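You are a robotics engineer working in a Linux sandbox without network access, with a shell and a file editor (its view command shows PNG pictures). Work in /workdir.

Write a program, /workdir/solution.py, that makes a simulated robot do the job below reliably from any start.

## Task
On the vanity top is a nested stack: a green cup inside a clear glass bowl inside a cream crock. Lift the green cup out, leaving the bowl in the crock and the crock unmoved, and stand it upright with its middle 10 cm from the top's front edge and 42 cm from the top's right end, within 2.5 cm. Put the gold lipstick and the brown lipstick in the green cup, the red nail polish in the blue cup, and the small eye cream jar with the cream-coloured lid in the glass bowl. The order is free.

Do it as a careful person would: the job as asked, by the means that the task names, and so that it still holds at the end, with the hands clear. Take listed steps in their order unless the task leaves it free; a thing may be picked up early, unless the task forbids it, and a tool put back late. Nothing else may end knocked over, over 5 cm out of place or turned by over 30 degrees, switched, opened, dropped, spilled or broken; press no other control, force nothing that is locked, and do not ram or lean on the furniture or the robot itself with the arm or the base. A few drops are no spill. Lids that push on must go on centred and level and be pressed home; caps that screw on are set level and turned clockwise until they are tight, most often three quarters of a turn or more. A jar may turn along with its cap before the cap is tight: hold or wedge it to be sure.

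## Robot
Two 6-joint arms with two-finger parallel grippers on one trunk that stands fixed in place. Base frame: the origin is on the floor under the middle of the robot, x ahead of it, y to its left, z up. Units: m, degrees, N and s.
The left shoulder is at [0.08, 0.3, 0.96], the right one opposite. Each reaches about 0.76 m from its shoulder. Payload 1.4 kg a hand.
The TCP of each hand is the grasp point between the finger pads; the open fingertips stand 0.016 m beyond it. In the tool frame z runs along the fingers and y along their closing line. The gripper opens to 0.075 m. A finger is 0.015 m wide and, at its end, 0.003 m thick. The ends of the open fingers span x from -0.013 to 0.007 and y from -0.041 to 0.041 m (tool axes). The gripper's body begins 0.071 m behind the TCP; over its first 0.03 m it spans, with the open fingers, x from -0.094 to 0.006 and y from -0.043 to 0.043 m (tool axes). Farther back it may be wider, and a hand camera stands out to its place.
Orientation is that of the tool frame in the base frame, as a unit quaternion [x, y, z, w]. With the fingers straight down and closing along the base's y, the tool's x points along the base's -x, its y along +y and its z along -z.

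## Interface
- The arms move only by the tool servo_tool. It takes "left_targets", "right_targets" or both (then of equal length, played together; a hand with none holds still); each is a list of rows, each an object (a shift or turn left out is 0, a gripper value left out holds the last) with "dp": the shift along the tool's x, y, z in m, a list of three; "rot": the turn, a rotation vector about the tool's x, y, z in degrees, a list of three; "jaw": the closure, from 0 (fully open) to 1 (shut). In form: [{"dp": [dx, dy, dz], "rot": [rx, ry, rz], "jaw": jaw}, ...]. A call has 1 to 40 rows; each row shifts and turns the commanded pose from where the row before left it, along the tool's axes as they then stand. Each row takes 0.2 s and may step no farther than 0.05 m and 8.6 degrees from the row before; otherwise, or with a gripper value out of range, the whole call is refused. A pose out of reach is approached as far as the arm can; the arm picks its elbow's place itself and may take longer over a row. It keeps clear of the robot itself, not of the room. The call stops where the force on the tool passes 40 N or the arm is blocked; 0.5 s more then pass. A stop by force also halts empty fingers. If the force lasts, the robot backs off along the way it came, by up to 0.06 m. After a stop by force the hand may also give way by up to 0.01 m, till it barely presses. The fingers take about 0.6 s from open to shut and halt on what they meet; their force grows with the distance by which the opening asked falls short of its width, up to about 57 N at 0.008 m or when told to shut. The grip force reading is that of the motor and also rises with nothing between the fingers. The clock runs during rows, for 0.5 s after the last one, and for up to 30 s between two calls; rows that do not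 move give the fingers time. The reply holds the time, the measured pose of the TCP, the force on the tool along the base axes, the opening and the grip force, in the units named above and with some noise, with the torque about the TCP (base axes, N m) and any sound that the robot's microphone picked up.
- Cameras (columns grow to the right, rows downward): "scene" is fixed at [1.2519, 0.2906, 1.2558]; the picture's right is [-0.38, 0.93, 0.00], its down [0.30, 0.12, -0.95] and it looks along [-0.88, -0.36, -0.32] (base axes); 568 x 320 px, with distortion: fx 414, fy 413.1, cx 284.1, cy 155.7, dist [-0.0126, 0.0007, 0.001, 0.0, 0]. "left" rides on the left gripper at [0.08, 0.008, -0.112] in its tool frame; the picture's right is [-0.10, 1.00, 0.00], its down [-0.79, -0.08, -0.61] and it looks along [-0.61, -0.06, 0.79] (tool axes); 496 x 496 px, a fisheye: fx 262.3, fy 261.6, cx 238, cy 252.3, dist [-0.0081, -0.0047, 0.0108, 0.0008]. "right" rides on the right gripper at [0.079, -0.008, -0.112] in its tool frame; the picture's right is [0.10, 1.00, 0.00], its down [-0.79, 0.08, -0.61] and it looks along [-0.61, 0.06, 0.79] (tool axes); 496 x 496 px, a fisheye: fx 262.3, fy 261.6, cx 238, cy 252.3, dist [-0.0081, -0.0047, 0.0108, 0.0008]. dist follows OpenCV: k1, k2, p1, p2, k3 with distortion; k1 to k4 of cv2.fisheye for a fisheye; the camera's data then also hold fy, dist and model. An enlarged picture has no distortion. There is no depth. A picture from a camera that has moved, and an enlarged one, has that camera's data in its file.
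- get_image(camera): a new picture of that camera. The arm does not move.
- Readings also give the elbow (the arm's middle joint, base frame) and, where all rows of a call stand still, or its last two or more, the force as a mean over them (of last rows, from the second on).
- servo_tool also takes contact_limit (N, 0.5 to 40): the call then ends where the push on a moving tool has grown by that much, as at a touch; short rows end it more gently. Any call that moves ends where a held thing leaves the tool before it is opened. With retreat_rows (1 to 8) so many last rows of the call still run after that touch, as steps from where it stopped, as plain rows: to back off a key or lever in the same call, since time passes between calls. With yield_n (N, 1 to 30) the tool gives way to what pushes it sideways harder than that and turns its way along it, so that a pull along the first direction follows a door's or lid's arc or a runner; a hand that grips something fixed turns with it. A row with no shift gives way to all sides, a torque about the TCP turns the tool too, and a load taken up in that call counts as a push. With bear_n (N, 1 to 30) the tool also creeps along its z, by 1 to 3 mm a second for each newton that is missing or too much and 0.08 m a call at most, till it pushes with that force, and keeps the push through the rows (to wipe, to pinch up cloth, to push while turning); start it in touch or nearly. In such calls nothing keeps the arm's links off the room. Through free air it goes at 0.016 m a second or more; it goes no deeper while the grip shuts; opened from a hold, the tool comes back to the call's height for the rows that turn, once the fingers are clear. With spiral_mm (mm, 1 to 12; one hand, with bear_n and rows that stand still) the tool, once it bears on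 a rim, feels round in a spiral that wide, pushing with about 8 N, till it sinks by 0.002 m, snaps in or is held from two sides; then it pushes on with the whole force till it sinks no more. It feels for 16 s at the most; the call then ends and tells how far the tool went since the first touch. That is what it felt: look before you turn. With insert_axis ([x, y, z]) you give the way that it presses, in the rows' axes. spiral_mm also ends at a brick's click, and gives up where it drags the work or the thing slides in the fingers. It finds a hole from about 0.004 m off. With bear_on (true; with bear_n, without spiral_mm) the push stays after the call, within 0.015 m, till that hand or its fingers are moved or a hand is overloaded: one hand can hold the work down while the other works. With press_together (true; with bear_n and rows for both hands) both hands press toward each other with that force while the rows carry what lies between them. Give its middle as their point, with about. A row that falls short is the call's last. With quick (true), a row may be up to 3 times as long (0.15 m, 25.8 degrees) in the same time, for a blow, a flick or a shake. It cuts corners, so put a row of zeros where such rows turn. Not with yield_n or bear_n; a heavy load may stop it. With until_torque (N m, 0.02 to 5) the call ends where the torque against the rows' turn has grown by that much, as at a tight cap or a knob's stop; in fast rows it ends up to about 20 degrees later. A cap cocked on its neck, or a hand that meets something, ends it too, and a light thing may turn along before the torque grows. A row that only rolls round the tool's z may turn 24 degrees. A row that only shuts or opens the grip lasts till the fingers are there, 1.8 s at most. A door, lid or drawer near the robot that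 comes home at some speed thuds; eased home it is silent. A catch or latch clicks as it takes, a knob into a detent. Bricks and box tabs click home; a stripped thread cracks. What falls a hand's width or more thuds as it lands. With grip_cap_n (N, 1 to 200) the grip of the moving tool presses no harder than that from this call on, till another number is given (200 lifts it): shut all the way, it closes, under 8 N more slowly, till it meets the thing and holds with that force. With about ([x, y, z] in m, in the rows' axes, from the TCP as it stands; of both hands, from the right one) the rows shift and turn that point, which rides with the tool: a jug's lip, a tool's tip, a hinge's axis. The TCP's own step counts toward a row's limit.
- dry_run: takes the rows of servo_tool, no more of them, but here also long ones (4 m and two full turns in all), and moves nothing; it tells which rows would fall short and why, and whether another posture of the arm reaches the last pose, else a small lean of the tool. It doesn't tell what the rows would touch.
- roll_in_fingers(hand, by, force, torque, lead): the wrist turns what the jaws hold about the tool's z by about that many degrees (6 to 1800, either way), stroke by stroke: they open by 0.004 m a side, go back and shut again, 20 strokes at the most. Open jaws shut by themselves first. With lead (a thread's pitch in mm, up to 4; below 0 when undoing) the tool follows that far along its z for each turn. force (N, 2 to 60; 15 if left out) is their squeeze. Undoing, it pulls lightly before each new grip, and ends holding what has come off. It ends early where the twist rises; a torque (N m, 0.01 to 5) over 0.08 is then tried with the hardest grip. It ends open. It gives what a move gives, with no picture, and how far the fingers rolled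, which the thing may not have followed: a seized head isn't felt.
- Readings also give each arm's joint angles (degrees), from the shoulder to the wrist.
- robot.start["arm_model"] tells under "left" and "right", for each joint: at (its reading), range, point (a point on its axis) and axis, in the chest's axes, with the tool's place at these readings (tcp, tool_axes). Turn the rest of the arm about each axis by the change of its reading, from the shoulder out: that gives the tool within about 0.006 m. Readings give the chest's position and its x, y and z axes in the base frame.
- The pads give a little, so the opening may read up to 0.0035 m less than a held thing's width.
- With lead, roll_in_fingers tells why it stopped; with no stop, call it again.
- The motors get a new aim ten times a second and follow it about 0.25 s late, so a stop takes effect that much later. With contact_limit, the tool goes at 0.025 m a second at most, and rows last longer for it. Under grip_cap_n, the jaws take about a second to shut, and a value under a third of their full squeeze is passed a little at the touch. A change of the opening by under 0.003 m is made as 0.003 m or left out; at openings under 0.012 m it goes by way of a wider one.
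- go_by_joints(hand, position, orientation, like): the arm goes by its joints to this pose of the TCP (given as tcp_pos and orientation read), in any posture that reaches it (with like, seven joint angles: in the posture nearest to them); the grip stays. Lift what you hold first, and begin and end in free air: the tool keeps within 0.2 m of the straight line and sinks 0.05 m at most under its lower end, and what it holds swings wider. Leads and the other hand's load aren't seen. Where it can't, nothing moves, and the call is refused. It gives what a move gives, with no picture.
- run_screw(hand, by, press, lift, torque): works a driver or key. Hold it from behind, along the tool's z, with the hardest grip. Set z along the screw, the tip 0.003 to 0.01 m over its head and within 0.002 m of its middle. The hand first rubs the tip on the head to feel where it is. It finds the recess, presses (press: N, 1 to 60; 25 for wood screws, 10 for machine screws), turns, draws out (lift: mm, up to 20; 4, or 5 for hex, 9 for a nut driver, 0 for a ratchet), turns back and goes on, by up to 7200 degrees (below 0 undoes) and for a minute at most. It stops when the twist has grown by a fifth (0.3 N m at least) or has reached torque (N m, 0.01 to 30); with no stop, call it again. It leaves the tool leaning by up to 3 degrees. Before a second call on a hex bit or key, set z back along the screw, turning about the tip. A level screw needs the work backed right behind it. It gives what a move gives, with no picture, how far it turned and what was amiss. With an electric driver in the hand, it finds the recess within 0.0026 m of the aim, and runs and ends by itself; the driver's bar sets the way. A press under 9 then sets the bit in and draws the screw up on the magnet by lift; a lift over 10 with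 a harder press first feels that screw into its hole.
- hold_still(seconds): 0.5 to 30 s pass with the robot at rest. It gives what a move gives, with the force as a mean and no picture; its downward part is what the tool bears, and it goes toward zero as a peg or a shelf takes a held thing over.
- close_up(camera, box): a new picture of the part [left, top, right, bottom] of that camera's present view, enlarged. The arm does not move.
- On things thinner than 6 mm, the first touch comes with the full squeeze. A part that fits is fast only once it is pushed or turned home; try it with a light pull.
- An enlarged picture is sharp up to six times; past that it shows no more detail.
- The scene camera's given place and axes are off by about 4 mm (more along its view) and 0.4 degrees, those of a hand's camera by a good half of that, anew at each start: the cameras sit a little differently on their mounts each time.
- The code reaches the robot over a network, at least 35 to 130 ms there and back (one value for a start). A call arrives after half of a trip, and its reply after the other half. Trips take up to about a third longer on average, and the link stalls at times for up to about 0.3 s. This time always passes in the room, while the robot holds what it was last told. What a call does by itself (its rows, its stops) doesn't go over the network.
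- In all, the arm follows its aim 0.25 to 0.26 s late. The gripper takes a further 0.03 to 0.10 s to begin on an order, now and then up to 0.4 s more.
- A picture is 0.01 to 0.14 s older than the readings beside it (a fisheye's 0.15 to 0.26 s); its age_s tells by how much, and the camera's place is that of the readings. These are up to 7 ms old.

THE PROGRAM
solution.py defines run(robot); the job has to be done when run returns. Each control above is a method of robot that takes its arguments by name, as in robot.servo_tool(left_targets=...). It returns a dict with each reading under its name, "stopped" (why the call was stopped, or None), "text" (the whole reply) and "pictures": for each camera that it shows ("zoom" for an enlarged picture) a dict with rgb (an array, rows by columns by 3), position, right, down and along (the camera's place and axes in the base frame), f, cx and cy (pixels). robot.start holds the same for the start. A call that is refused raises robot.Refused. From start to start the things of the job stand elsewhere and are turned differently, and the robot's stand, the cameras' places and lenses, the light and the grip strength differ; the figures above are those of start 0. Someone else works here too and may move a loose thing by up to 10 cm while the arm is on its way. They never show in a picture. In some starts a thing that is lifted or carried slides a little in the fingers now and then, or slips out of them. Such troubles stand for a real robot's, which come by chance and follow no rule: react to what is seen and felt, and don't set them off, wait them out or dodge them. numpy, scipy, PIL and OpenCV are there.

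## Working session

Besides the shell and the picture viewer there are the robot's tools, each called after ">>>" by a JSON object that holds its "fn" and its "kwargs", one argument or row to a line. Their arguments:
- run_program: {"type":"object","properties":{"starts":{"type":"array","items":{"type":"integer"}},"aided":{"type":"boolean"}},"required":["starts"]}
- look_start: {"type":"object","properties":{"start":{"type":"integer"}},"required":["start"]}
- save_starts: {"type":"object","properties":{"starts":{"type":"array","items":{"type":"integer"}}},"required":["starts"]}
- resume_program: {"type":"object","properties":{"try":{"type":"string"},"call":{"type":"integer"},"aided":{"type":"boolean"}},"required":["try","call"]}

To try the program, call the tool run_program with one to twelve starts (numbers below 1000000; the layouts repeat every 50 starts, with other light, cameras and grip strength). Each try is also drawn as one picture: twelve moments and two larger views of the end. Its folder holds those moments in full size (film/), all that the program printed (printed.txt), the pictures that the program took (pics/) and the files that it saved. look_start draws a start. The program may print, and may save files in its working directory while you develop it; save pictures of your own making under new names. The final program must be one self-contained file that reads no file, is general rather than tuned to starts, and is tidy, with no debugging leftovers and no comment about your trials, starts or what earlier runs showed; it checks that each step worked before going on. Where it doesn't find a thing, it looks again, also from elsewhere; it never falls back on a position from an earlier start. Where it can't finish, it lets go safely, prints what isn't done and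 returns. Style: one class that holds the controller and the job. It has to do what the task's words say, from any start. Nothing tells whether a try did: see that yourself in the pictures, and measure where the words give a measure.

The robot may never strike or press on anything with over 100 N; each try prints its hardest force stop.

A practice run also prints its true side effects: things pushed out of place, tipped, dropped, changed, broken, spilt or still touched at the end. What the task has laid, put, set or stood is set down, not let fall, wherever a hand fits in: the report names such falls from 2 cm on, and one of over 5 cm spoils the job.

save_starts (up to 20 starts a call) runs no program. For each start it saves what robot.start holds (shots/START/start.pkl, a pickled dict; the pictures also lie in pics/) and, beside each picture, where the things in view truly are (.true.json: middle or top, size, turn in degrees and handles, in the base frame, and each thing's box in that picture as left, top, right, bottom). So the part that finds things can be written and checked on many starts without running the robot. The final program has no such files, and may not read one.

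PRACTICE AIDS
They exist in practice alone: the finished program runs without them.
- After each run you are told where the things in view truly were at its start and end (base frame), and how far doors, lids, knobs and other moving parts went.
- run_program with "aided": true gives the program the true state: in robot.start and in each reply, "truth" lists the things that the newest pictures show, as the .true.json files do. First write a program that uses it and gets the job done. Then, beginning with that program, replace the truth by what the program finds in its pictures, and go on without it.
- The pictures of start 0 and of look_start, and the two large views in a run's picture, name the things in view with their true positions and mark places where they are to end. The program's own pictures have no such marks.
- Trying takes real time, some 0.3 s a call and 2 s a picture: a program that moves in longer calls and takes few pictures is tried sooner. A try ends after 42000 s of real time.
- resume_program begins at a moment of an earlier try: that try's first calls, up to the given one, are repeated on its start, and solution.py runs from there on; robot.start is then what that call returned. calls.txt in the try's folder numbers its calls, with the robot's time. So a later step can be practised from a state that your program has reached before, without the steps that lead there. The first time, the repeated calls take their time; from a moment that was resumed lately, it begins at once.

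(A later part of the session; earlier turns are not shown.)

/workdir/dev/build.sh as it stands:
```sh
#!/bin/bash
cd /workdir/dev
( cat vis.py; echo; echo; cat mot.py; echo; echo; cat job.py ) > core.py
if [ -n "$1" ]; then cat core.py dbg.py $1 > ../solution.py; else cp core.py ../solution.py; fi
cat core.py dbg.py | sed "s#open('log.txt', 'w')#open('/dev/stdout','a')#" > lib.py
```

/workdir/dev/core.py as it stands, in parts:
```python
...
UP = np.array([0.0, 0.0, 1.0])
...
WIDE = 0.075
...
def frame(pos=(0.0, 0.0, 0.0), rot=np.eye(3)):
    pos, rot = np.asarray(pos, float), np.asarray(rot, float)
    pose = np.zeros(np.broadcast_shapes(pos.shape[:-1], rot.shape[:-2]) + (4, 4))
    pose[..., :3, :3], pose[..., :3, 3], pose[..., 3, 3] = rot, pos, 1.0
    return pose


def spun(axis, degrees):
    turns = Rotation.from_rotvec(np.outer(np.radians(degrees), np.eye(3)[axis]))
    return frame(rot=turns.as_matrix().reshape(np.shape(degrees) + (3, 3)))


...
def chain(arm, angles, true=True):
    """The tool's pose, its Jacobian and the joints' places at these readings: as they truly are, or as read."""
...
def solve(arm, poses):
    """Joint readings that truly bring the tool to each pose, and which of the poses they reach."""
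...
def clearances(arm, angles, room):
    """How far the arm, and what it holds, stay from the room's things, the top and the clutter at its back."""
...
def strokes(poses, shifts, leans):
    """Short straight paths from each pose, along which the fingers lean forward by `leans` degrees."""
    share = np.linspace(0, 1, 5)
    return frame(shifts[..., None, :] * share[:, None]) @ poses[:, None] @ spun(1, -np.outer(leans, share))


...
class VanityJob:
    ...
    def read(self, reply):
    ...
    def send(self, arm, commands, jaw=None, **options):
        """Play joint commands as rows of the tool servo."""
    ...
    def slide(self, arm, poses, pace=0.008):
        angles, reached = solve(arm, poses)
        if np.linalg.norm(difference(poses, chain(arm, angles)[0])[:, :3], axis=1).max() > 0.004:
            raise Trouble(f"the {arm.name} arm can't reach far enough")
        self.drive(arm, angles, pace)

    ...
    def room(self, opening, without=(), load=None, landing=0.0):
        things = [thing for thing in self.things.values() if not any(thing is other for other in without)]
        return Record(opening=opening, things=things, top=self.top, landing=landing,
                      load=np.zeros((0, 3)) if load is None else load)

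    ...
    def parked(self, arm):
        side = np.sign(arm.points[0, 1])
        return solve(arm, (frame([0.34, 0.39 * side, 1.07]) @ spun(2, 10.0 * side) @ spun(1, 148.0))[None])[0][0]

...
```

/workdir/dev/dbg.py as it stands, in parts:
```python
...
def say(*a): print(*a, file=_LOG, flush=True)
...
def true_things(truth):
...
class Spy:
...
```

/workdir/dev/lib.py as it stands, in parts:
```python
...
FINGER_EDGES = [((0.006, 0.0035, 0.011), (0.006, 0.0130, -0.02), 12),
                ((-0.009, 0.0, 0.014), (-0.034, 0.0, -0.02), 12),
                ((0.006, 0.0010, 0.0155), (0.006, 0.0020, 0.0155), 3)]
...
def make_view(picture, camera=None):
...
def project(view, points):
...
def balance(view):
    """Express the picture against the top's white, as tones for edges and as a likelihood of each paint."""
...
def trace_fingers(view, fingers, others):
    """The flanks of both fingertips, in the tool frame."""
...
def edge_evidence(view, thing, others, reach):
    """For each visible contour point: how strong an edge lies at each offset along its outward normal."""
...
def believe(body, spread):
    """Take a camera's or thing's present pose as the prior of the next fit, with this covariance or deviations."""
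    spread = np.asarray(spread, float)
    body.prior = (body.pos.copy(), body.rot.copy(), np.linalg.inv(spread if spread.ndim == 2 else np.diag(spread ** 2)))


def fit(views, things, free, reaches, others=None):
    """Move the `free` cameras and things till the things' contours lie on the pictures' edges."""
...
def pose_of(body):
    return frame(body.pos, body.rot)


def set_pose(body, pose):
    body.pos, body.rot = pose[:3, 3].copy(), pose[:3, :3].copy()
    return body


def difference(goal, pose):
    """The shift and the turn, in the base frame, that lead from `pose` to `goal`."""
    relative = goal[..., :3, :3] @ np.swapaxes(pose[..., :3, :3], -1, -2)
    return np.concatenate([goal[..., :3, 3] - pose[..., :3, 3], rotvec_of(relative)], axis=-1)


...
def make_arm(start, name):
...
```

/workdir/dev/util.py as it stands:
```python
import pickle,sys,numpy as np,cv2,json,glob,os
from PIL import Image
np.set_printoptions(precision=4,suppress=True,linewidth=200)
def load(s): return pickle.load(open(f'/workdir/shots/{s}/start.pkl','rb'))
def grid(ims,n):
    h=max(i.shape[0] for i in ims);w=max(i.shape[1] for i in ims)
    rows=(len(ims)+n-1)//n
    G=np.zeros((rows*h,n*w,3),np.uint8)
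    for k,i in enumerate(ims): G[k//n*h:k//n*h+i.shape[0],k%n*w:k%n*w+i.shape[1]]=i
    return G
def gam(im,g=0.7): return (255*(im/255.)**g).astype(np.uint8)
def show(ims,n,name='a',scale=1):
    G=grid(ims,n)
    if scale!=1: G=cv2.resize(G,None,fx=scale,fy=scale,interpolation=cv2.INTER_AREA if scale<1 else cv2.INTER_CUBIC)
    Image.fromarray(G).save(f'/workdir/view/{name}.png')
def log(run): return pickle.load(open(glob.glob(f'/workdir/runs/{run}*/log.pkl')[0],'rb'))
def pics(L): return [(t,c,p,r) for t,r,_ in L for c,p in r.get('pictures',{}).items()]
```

View /workdir/view/a.png

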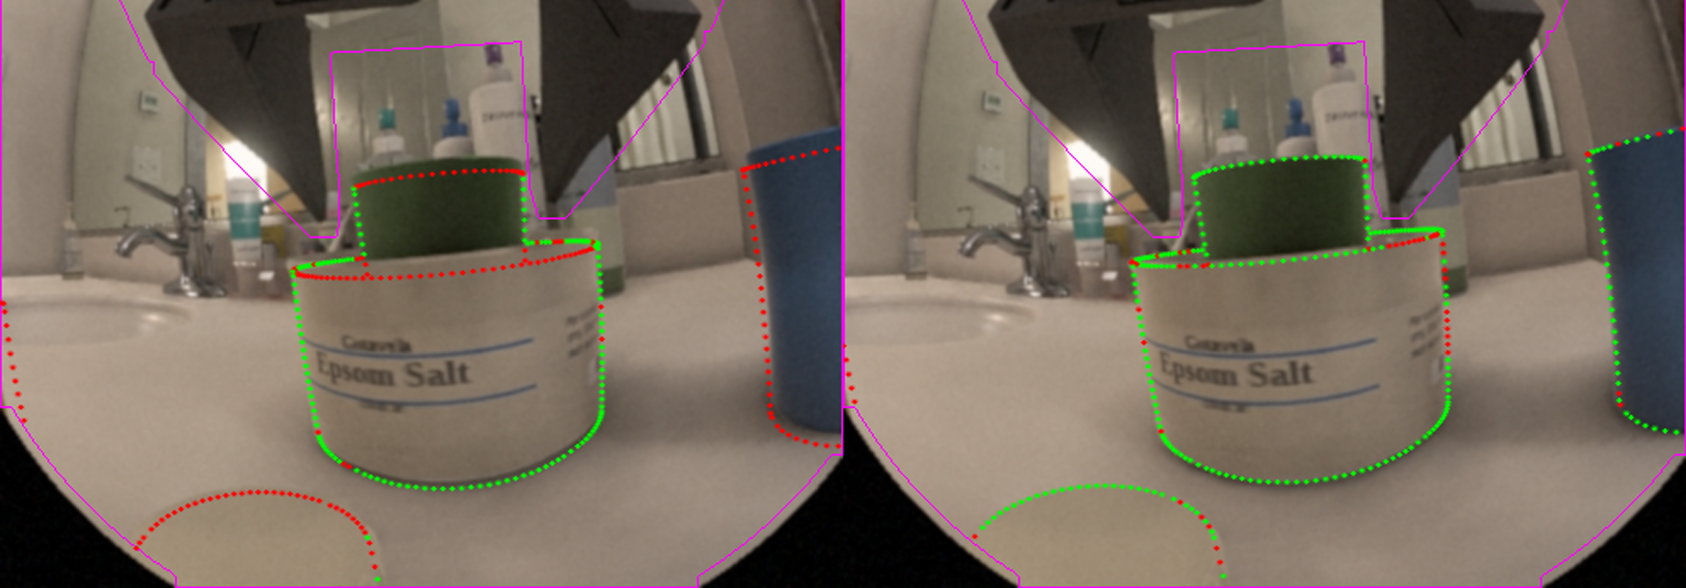

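```bash
cd /workdir/dev && cat > x2.py <<'EOF'
def run(robot):
    j=VanityJob(Spy(robot)); rows=[]
    j.things,j.top=true_things(robot.start['truth'])
    rng=np.random.default_rng(int(robot.start['pictures']['scene']['f']*10))
    for arm in j.arms:
        tool=chain(arm,arm.angles)[0]; j.slide(arm,strokes(tool[None],0.1*UP,[4.0])[0,1:],pace=0.025)
        q=j.parked(arm); P=chain(arm,q)[0]
        r=j.robot.go_by_joints(hand=arm.name,position=P[:3,3].tolist(),orientation=Rotation.from_matrix(P[:3,:3]).as_quat().tolist())
        j.read(r); arm.sent=q; say(r['text'][:200], np.degrees(q-arm.angles))
    for arm in j.arms:
        def go(q,n,tag):
            a0=arm.angles.copy(); s0=arm.sent.copy()
            j.send(arm,list(np.linspace(arm.sent,q,n+1)[1:])+[q,q])
            rows.append((arm.name,tag,s0,a0,q.copy(),arm.angles.copy(),j.robot.last[arm.name+'_wrist_force'],j.robot.last[arm.name+'_torque']))
        sd=np.sign(arm.points[0,1]); k=0
        while k<7:
            P=frame(arm.points[0]*[1,1,0]+rng.uniform(1.06,1.09)*UP)@spun(2,sd*rng.uniform(-10,25))@frame([rng.uniform(.4,.72),0,0])@spun(2,rng.uniform(-15,15))@spun(1,180-rng.uniform(25,78))
            if sd<0 and P[0,3]>0.62: P=frame([0,0.12,0])@P
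            q,ok=solve(arm,P[None])
            if not ok[0] or clearances(arm,q[0],j.room(WIDE))[0]<0.035 or clearances(arm,np.linspace(arm.angles,q[0],10),j.room(WIDE))[0].min()<0.03: continue
            k+=1; go(q[0],int(np.abs(q[0]-arm.sent).max()/0.04)+2,'big')
            for i in range(6):
                d=np.radians(rng.normal(0,[0.5,0.8,1.2,0.8,0.5,0.5])) if i%3==0 else d*0.3
                go(np.clip(arm.sent+d,arm.low,arm.high),1,'small')
        go(j.parked(arm),30,'big')
    pickle.dump(rows,open('rows.pkl','wb'))
EOF
./build.sh x2.py
```

```text
(no output)
```

>>> {"fn": "run_program", "kwargs": {
  "starts": [0,10],
  "aided": true
}}

```text
start 0: the program ran to its end; ended at 185 s after 104 calls; force stops 0; side effects: none; picture: runs/010_start0/film.png
truly, at the start (base frame, m): tumbler middle [0.636, -0.099, 0.92], turned -135.0 degrees; right vanity top top [0.643, -0.064, 0.86], turned -135.0 degrees; eye cream jar middle [0.523, -0.014, 0.878], turned -135.0 degrees; glass blending bowl middle [0.636, -0.099, 0.892], turned -135.0 degrees; lipstick middle [0.566, 0.057, 0.893], turned -135.0 degrees; nail polish bottle middle [0.389, -0.12, 0.878], turned -135.0 degrees; rinse cup middle [0.512, -0.192, 0.908], turned 76.0 degrees; lipstick middle [0.445, -0.064, 0.893], turned -135.0 degrees; nail polish cap middle [0.389, -0.12, 0.913], turned -135.0 degrees; lipstick cap middle [0.445, -0.064, 0.91], turned -135.0 degrees; lipstick cap middle [0.566, 0.057, 0.91], turned -135.0 degrees; salt crock middle [0.636, -0.099, 0.898], turned -135.0 degrees; eye cream jar lid middle [0.523, -0.014, 0.893], turned -135.0 degrees; right vanity drawer middle [0.568, -0.105, 0.705], slid to 0.0 (shut 0.0, open 0.328);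 right tip-out tray middle [0.734, 0.277, 0.717], turned to -0.0 degrees (shut 0.0, open 40.0); room spray middle [0.783, -0.32, 0.981], turned -175.0 degrees
truly, at the end (base frame, m): tumbler middle [0.636, -0.099, 0.92], turned -135.0 degrees; right vanity top top [0.643, -0.064, 0.86], turned -135.0 degrees; eye cream jar middle [0.523, -0.014, 0.878], turned -135.0 degrees; glass blending bowl middle [0.636, -0.099, 0.892], turned -135.0 degrees; lipstick middle [0.566, 0.057, 0.893], turned -135.0 degrees; nail polish bottle middle [0.389, -0.12, 0.878], turned -135.0 degrees; rinse cup middle [0.512, -0.192, 0.908], turned 76.0 degrees; lipstick middle [0.445, -0.064, 0.893], turned -135.0 degrees; nail polish cap middle [0.389, -0.12, 0.913], turned -135.0 degrees; lipstick cap middle [0.445, -0.064, 0.91], turned -135.0 degrees; lipstick cap middle [0.566, 0.057, 0.91], turned -135.0 degrees
truly, parts that move: right vanity drawer slides from 0 (shut) to 328 (open) mm: 0 at the start, 0 to 0 on the way, 0 at the end; right tip-out tray turns from 0 (shut) to 40 (open) degrees: -0 at the start, -0 to -0 on the way, -0 at the end; room spray button slides from 0 (shut) to 3 (open) mm: -0 at the start, -0 to -0 on the way, -0 at the end; detangler spray button slides from 0 (shut) to 6 (open) mm: -0 at the start, -0 to -0 on the way, -0 at the end; argan oil bottle pump slides from 0 (shut) to 8 (open) mm: -0 at the start, -0 to -0 on the way, -0 at the end

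start 10: the program ran to its end; ended at 186 s after 104 calls; force stops 0; side effects: none; picture: runs/010_start10/film.png
truly, at the start (base frame, m): tumbler middle [0.707, -0.028, 0.92], turned -135.0 degrees; right vanity top top [0.714, 0.007, 0.86], turned -135.0 degrees; eye cream jar middle [0.594, 0.057, 0.878], turned -135.0 degrees; glass blending bowl middle [0.707, -0.028, 0.892], turned -135.0 degrees; lipstick middle [0.636, 0.127, 0.893], turned -135.0 degrees; nail polish bottle middle [0.46, -0.049, 0.878], turned -135.0 degrees; rinse cup middle [0.571, -0.141, 0.908], turned -171.0 degrees; lipstick middle [0.516, 0.007, 0.893], turned -135.0 degrees; nail polish cap middle [0.46, -0.05, 0.913], turned -135.0 degrees; lipstick cap middle [0.636, 0.127, 0.91], turned -135.0 degrees; eye cream jar lid middle [0.594, 0.057, 0.893], turned -135.0 degrees; lipstick cap middle [0.516, 0.007, 0.91], turned -135.0 degrees; right vanity drawer middle [0.638, -0.034, 0.705], slid to 0.0 (shut 0.0, open 0.328); salt crock middle [0.707, -0.028, 0.898], turned -135.0 degrees; right tip-out tray middle [0.805, 0.348, 0.717], turned to -0.0 degrees (shut 0.0, open 40.0)
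truly, at the end (base frame, m): tumbler middle [0.707, -0.028, 0.92], turned -135.0 degrees; right vanity top top [0.714, 0.007, 0.86], turned -135.0 degrees; eye cream jar middle [0.594, 0.057, 0.878], turned -135.0 degrees; glass blending bowl middle [0.707, -0.028, 0.892], turned -135.0 degrees; lipstick middle [0.636, 0.127, 0.893], turned -135.0 degrees; nail polish bottle middle [0.46, -0.049, 0.878], turned -135.0 degrees; rinse cup middle [0.571, -0.141, 0.908], turned -171.0 degrees; lipstick middle [0.516, 0.007, 0.893], turned -135.0 degrees; nail polish cap middle [0.46, -0.05, 0.913], turned -135.0 degrees; lipstick cap middle [0.636, 0.127, 0.91], turned -135.0 degrees; folded bath towel middle [0.461, -0.815, 1.064], turned -136.0 degrees; folded bath towel middle [0.457, -0.81, 1.161], turned -133.0 degrees
truly, parts that move: right vanity drawer slides from 0 (shut) to 328 (open) mm: 0 at the start, 0 to 0 on the way, 0 at the end; right tip-out tray turns from 0 (shut) to 40 (open) degrees: -0 at the start, -0 to -0 on the way, -0 at the end; room spray button slides from 0 (shut) to 3 (open) mm: -0 at the start, -0 to -0 on the way, -0 at the end; detangler spray button slides from 0 (shut) to 6 (open) mm: -0 at the start, -0 to -0 on the way, -0 at the end
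```

```bash
cd /workdir/dev && cat ../runs/010_start0/log.txt | cut -c1-200 | tail -8; cat > f1.py <<'EOF'
from lib import *
from util import load,show
import cv2
ims=[]
for s in (0,10):
    rows=pickle.load(open(f'../runs/010_start{s}/rows.pkl','rb')); st=load(s)
    for h in('left','right'):
        arm=make_arm(st,h); R=[r for r in rows if r[0]==h]
        S0,A0,S1,A1=[np.degrees(np.array([r[k] for r in R])) for k in(2,3,4,5)]; big=np.array([r[1]=='big' for r in R])
        lead=S1-A1; mv=A1-A0
        tool,J,joints=chain(arm,np.radians(A1)); 
        for k in range(6):
            im=np.full((200,270,3),255,np.uint8); cv2.line(im,(0,100),(270,100),(200,200,200))
            for y in(-1,1): cv2.line(im,(0,100+y*40),(270,100+y*40),(230,230,230))
            x=np.abs(np.einsum('ni,ni->n',np.cross(J[:,3:,k],(tool[:,:3,3]-0.15*tool[:,:3,2])-joints[:,k]),np.tile(UP,(len(R),1)))) if k in(1,2) else np.abs(J[:,2,k])*2 if k==3 else np.arange(len(R))/len(R)*.6
            for i in range(len(R)):
                c=(255,0,0) if mv[i,k]>0.08 else (0,0,255) if mv[i,k]<-0.08 else (150,150,150)
                cv2.circle(im,(int(x[i]*420)+5,int(100-lead[i,k]*40)),4 if big[i] else 2,c,-1)
            cv2.putText(im,f'{s} {h} J{k}',(5,15),0,0.45,(0,0,0)); cv2.line(im,(269,0),(269,200),(0,0,0)); cv2.line(im,(0,199),(269,199),(0,0,0)); ims.append(im)
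show(ims,6,'a')
EOF
python f1.py
```

```text
left_grasp_force: 0.1 [-0.2181 -0.0745  0.3211 -0.3034 -0.4805 -0.3073]
time: 7.5
left_tcp_pos: [0.3396, 0.3899, 1.0709]
left_orientation: [-0.086, 0.958, 0.027, 0.273]
left_wrist_force: [1.8, 0.1, 1.8]
left_torque: [-0.03, 0.04, 0.05]
left_width: 0.075
left_grasp_force:  [-0.0708 -0.0354  0.8791 -0.3545 -0.1763 -0.1518]
```

View /workdir/view/a.png

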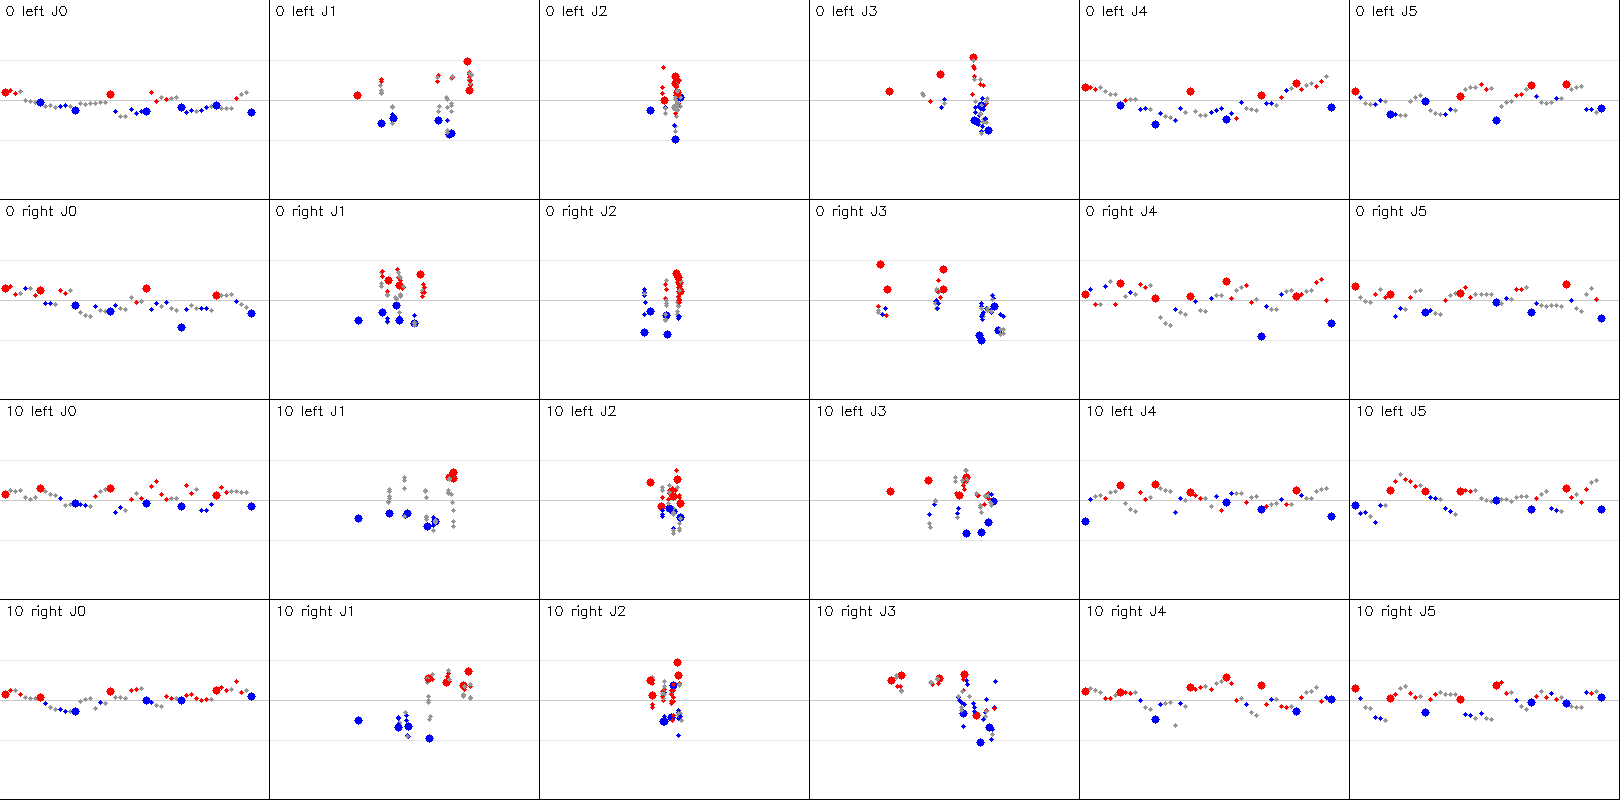

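```bash
cd /workdir/dev && cat > f2.py <<'EOF'
from lib import *
from util import load
rows=pickle.load(open(f'../runs/010_start10/rows.pkl','rb'))
R=[r for r in rows if r[0]=='right']
f=lambda v:' '.join(f'{x:6.2f}' for x in np.degrees(v))
for r in R[7:29]: print(r[1][0],'dc',f(r[4]-r[2]),'| da',f(r[5]-r[3]),'| lead',f(r[4]-r[5]))
allr=[r for s in (0,10) for r in pickle.load(open(f'../runs/010_start{s}/rows.pkl','rb'))]
S0,A0,S1,A1=[np.degrees(np.array([r[k] for r in allr])) for k in(2,3,4,5)]; big=np.array([r[1]=='big' for r in allr])
for k in range(6):
    b=big&(abs(A1-A0)[:,k]>2); x=((S1-A1)*np.sign(A1-A0))[b,k]
    s=~big; u=(S1-A0)[s,k]; m=(A1-A0)[s,k]*np.sign(u); u=abs(u)
    print(k,'big',x.mean().round(2),x.std().round(2),' small:',[(lo,m[(u>=lo)&(u<hi)].mean().round(2),m[(u>=lo)&(u<hi)].std().round(2)) for lo,hi in zip([0,.2,.4,.6,.8,1.1],[.2,.4,.6,.8,1.1,1.6]) if ((u>=lo)&(u<hi)).any()].__repr__().replace('np.float64',''))
EOF
python f2.py
```

```text
b dc   7.98   7.24 -17.41   1.72   6.81   5.46 | da   7.95   7.39 -17.82   2.20   6.73   4.90 | lead   0.07   0.35   0.37  -0.38   0.18   0.04
s dc  -0.41   0.06   1.15  -0.43   0.51   0.50 | da  -0.27   0.15   1.14  -0.53   0.50   0.39 | lead  -0.08   0.26   0.38  -0.28   0.19   0.15
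s dc  -0.12   0.02   0.35  -0.13   0.15   0.15 | da  -0.01  -0.05   0.49  -0.24   0.19   0.01 | lead  -0.19   0.33   0.23  -0.18   0.15   0.28
s dc  -0.04   0.00   0.10  -0.04   0.05   0.04 | da  -0.00   0.01   0.37  -0.13   0.00  -0.02 | lead  -0.23   0.33  -0.03  -0.08   0.20   0.35
s dc  -0.48  -0.19   2.02   0.20  -0.61   0.32 | da  -0.47  -0.01   1.93   0.04  -0.40   0.50 | lead  -0.24   0.14   0.06   0.08  -0.01   0.17
s dc  -0.14  -0.06   0.61   0.06  -0.18   0.10 | da  -0.09  -0.04   1.04  -0.25   0.00   0.22 | lead  -0.29   0.12  -0.38   0.38  -0.20   0.05
s dc  -0.04  -0.02   0.18   0.02  -0.06   0.03 | da  -0.03   0.02   0.32  -0.09  -0.00   0.01 | lead  -0.30   0.08  -0.52   0.49  -0.25   0.08
b dc -10.26 -22.70  31.94 -15.98 -19.05 -10.52 | da -10.26 -21.65  30.48 -14.44 -18.80 -10.12 | lead  -0.30  -0.97   0.94  -1.06  -0.50  -0.32
s dc   0.23   0.40  -1.49  -0.80   0.08   0.74 | da  -0.03  -0.08  -0.09  -1.36  -0.30   0.41 | lead  -0.03  -0.50  -0.47  -0.49  -0.12   0.01
s dc   0.07   0.12  -0.45  -0.24   0.03   0.22 | da   0.03   0.04  -0.60  -0.42  -0.01   0.09 | lead   0.01  -0.41  -0.32  -0.31  -0.08   0.13
s dc   0.02   0.04  -0.13  -0.07   0.01   0.07 | da  -0.00   0.02  -0.06   0.02  -0.00   0.00 | lead   0.03  -0.40  -0.39  -0.40  -0.07   0.20
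s dc  -0.29   1.47  -1.34   0.30  -0.63  -0.04 | da  -0.05   0.45  -0.85  -0.12  -0.07   0.02 | lead  -0.21   0.62  -0.88   0.02  -0.63   0.14
s dc  -0.09   0.44  -0.40   0.09  -0.19  -0.01 | da  -0.24   0.54  -1.02   0.38  -0.72  -0.00 | lead  -0.06   0.52  -0.26  -0.27  -0.10   0.13
s dc  -0.03   0.13  -0.12   0.03  -0.06  -0.00 | da   0.00   0.02  -0.05   0.03  -0.00   0.00 | lead  -0.08   0.64  -0.33  -0.28  -0.15   0.13
b dc   9.70  29.54 -50.64  32.30   7.65   1.89 | da   9.41  29.48 -50.44  31.37   7.19   2.00 | lead   0.21   0.70  -0.53   0.65   0.30   0.01
s dc  -0.14   0.64  -0.67   0.40   0.47  -0.78 | da   0.02   0.61  -0.77   0.52   0.50  -0.40 | lead   0.05   0.73  -0.42   0.52   0.27  -0.36
s dc  -0.04   0.19  -0.20   0.12   0.14  -0.23 | da  -0.05   0.60  -0.80   0.40   0.11  -0.20 | lead   0.06   0.33   0.18   0.24   0.31  -0.39
s dc  -0.01   0.06  -0.06   0.04   0.04  -0.07 | da   0.02   0.01  -0.03   0.05  -0.00   0.00 | lead   0.04   0.38   0.15   0.22   0.35  -0.47
s dc   0.35   0.03   0.53  -0.54   0.73  -0.31 | da   0.14   0.37   0.42  -0.26   0.82  -0.42 | lead   0.25   0.04   0.26  -0.06   0.26  -0.35
s dc   0.11   0.01   0.16  -0.16   0.22  -0.09 | da   0.09  -0.01   0.07  -0.02   0.07   0.02 | lead   0.27   0.06   0.34  -0.20   0.41  -0.46
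s dc   0.03   0.00   0.05  -0.05   0.07  -0.03 | da   0.02   0.03  -0.06   0.03   0.02  -0.00 | lead   0.29   0.03   0.46  -0.27   0.45  -0.48
b dc  -7.39 -30.79  33.55  17.86   7.39  13.25 | da  -7.08 -30.09  33.89  16.98   7.28  12.41 | lead  -0.02  -0.67   0.12   0.61   0.57   0.37
0 big 0.2 0.15  small: [(0, (0.01), (0.05)), (0.2, (0.09), (0.1)), (0.4, (0.26), (0.13)), (0.6, (0.4), (0.09)), (0.8, (0.67), (0.06))]
1 big 0.55 0.17  small: [(0, (-0.0), (0.02)), (0.2, (0.02), (0.06)), (0.4, (0.07), (0.09)), (0.6, (0.08), (0.09)), (0.8, (0.37), (0.2)), (1.1, (0.74), (0.25))]
2 big 0.41 0.3  small: [(0, (0.01), (0.13)), (0.2, (0.08), (0.13)), (0.4, (0.19), (0.16)), (0.6, (0.37), (0.28)), (0.8, (0.6), (0.32)), (1.1, (0.97), (0.24))]
3 big 0.52 0.33  small: [(0, (0.05), (0.14)), (0.2, (0.09), (0.13)), (0.4, (0.12), (0.17)), (0.6, (0.3), (0.22)), (0.8, (0.41), (0.3)), (1.1, (0.82), (0.22))]
4 big 0.33 0.2  small: [(0, (0.02), (0.07)), (0.2, (0.06), (0.12)), (0.4, (0.25), (0.24)), (0.6, (0.34), (0.2)), (0.8, (0.66), (0.16)), (1.1, (0.9), (0.11))]
5 big 0.24 0.14  small: [(0, (0.02), (0.07)), (0.2, (0.08), (0.11)), (0.4, (0.18), (0.14)), (0.6, (0.35), (0.15)), (0.8, (0.6), (0.08)), (1.1, (0.6), (0.0))]
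```

```bash
cd /workdir/dev && cat > f3.py <<'EOF'
from lib import *
from util import load
for s in (0,10):
  for h in('left','right'):
    R=[r for r in pickle.load(open(f'../runs/010_start{s}/rows.pkl','rb')) if r[0]==h]; arm=make_arm(load(s),h)
    A=np.array([r[5] for r in R]); lead=np.array([r[4] for r in R])-A; W=np.array([r[6]+r[7] for r in R])
    tau=np.einsum('nij,ni->nj',chain(arm,A)[1],W)
    print(s,h,((tau*lead).sum(0)/(lead*lead).sum(0)).round(1),[np.corrcoef(tau[:,k],lead[:,k])[0,1].round(2).item() for k in range(6)])
EOF
python f3.py
```

```text
0 left [-67.4  -1.1 -70.8 -39.8   4.4  -5.5] [-0.64, 0.01, -0.43, -0.44, 0.15, -0.35]
0 right [-56.7 -24.9 -82.7   4.9   3.6  -9.7] [-0.67, -0.35, -0.54, 0.12, 0.21, -0.63]
10 left [ -64.7   -2.4 -107.9    2.9   -5.7   -6.8] [-0.53, -0.03, -0.75, 0.05, -0.12, -0.52]
10 right [-71.7   3.3 -90.5  -7.   -1.   -0.2] [-0.64, 0.04, -0.53, -0.06, -0.04, -0.01]
```

```bash
cd /workdir/dev && cat > c1.py <<'EOF'
from lib import *
from util import load,show,gam
import lib
ims=[];out=[]
for s in range(50):
    st=load(s)
    for h in('left','right'):
        arm=make_arm(st,h); v=make_view(st['pictures'][h]); v.white=np.percentile(v.rgb[v.clear>0],85,axis=0); balance(v)
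        v.camera=set_pose(Record(),arm.lens); F=Record(pos=np.zeros(3),rot=np.eye(3),opening=st[h+'_width'],trace=trace_fingers,parts=[])
        believe(v.camera,[.003]*3+[.004]*3); fit([v],[F],[v.camera],[12,8,5,3,3])
        e=edge_evidence(v,F,[],3); k=e.strength.argmax(1); res=e.where[np.arange(len(k)),k]; 
        out.append((np.r_[difference(pose_of(v.camera),arm.lens)[:3]*1000],np.where(e.strength.max(1)>0.2,res,np.nan)))
        if s in(0,1,2):
            im=cv2.resize(gam(v.rgb,0.5),None,fx=4,fy=4,interpolation=cv2.INTER_CUBIC)
            for p in project(v,e.points): cv2.circle(im,tuple(((p+.5)*4).astype(int)),2,(0,255,0),-1)
            c=project(v,np.zeros(3)).astype(int); ims.append(im[(c[1]-35)*4:(c[1]+55)*4,(c[0]-130)*4:(c[0]+130)*4][::-1,::-1])
d=np.array([o[0] for o in out]); r=np.array([o[1] for o in out])
for k in(0,1): print(d[k::2].mean(0),d[k::2].std(0))
print(np.nanmedian(r,0).round(1)); print(np.isfinite(r).mean(0).round(1))
show(ims,2,'a',0.8)
EOF
python c1.py
```

```text
[0.6974 0.4659 2.6529] [1.9947 1.5134 2.4831]
[0.2296 0.7278 3.8345] [1.6321 1.3359 2.2895]
[ 1.6  1.1  0.6  0.1 -0.4 -1.  -1.3 -1.  -0.6 -0.2  0.2  0.6 -0.2 -0.   0.2  0.3  0.2  0.1 -0.  -0.1 -0.2 -0.4 -0.5 -0.6  0.8  1.4  2.7  1.7  1.2  0.8  0.2 -0.3 -0.8 -1.1 -0.9 -0.5 -0.1  0.2  0.6
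 -0.1  0.   0.1  0.2  0.2  0.2 -0.  -0.1 -0.2 -0.3 -0.5 -0.6  1.1  1.2  3.3]
[0.8 0.9 0.9 0.9 0.8 0.8 0.8 0.7 0.8 0.7 0.8 0.8 0.9 0.9 0.9 0.9 1.  1.  1.  1.  1.  1.  1.  0.9 0.3 0.4 0.4 0.8 0.8 0.8 0.9 0.9 0.9 0.9 0.9 0.9 0.9 0.9 0.9 0.8 0.9 0.9 1.  1.  1.  1.  1.  1.  1.
 1.  1.  0.2 0.2 0.3]
```

View /workdir/view/a.png

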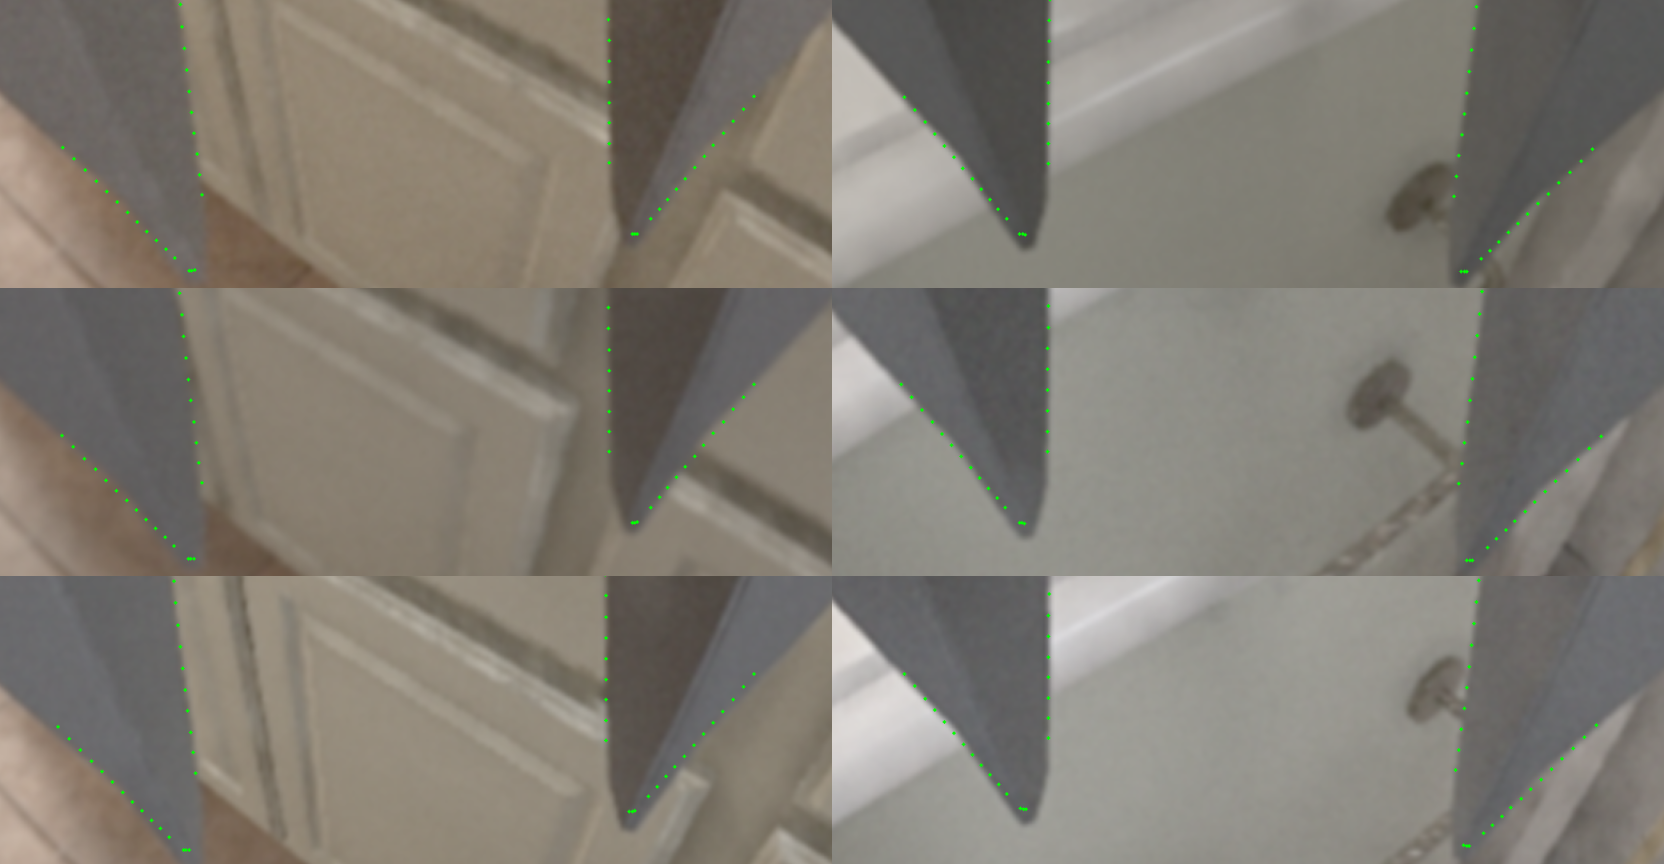

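```bash
cd /workdir/dev && cat > c2.py <<'EOF'
from lib import *
from util import load,show,gam
import lib
V=[]
for s in range(50):
    st=load(s)
    for h in('left','right'):
        arm=make_arm(st,h); v=make_view(st['pictures'][h]); v.white=np.percentile(v.rgb[v.clear>0],85,axis=0); balance(v); V.append((v,arm.lens,st[h+'_width']))
def edges(p): return [((0.006,p[0],0.013),(0.006,p[1],-0.002),6),((0.006,p[1],-0.002),(0.006,p[2],-0.02),7),((p[3],0.0,0.012),(p[4],0.0,-0.02),12),((0.006,0.0008,p[5]),(0.006,0.0018,p[5]),3)]
p=np.array([0.0028,0.0068,0.0133,-0.0105,-0.034,0.0165])
def pts(p,op):
    lib.FINGER_EDGES[:]=edges(p); return np.vstack([c.points for c in trace_fingers(None,Record(opening=op),[])])
for it in range(6):
    P=pts(p,0.075); dP=[(pts(p+1e-4*e,0.075)-P)/1e-4 for e in np.eye(6)]; pts(p,0.075)
    D=[]
    for v,lens,op in V:
        v.camera=set_pose(Record(),lens); F=Record(pos=np.zeros(3),rot=np.eye(3),opening=0.075,trace=trace_fingers,parts=[])
        believe(v.camera,[.003]*3+[.002]*3); fit([v],[F],[v.camera],[12,8,5,3,3]); D.append(difference(pose_of(v.camera),lens))
    D=np.array(D); m=np.median(D,0); A=[];b=[];RR=[]
    for (v,lens,op),d in zip(V,D):
        e=edge_evidence(v,F,[],4); k=e.strength.argmax(1); res=e.where[np.arange(len(k)),k]; ok=e.strength.max(1)>0.2; RR.append(np.where(ok,res,np.nan))
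        res=res-e.gradient@m[:3]
        A.append(np.array([(e.gradient*q).sum(1) for q in dP]).T[ok]); b.append(res[ok])
    print(p*1000,m[:3]*1000,D[:,:3].std(0)*1000,np.nanstd(RR))
    p=p+np.linalg.lstsq(np.vstack(A),np.concatenate(b),rcond=None)[0]
print(np.nanmedian(RR,0).round(1),np.isfinite(RR).mean(0).round(1))
print(np.sqrt(np.diag(v.camera.covariance))*1000)
EOF
python c2.py
```

```text
[  2.8   6.8  13.3 -10.5 -34.   16.5] [0.3353 0.3995 2.9386] [1.7787 1.4623 2.4162] 1.2616403066459239
[  2.8487   5.0719  11.0499  -9.6506 -31.1574  15.1118] [-0.0558  0.395   0.256 ] [1.7946 1.448  2.527 ] 0.9252287394469482
[  3.0868   5.2229  10.4145  -9.5453 -31.5995  15.1679] [-0.1539  0.3913  0.2743] [1.8278 1.4452 2.6362] 0.8894529666797681
[  3.1837   5.3052  10.375   -9.5338 -31.5759  15.2494] [-0.0597  0.3941  0.2776] [1.8169 1.4463 2.6668] 0.8945075835982091
[  3.1339   5.2662  10.3117  -9.5432 -31.6969  15.2019] [-0.1086  0.3847  0.324 ] [1.8233 1.4447 2.6863] 0.8736543802447835
[  3.1249   5.2619  10.2802  -9.5603 -31.6083  15.1591] [-0.1665  0.3894  0.2564] [1.8349 1.4465 2.6652] 0.89378847454133
[-0.4 -0.2 -0.   0.1  0.2  0.4  0.4 -0.1 -0.5 -0.8 -0.4  0.1  0.6 -0.4 -0.2 -0.   0.2  0.3  0.2  0.2  0.1  0.  -0.  -0.1 -0.2 -0.2 -0.1 -0.1 -0.3 -0.1  0.   0.1  0.2  0.4  0.4 -0.  -0.4 -0.7 -0.4
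  0.1  0.7 -0.3 -0.2 -0.1  0.1  0.2  0.2  0.1  0.1  0.  -0.  -0.1 -0.2  0.   0.1  0. ] [0.8 0.8 0.9 0.9 0.9 0.9 0.9 0.9 0.8 0.8 0.8 0.8 0.8 0.9 1.  0.9 1.  0.9 1.  1.  1.  1.  1.  1.  1.  0.7 0.7 0.7 0.8 0.8 0.8 0.8 0.8 0.9 0.9 0.9 0.9 0.9 0.9 0.9 0.9 0.8 0.9 1.  1.  1.  1.  1.  1.
 1.  1.  1.  1.  0.7 0.7 0.8]
[0.3276 0.3294 0.67   1.9397 1.9765 1.943 ]
```

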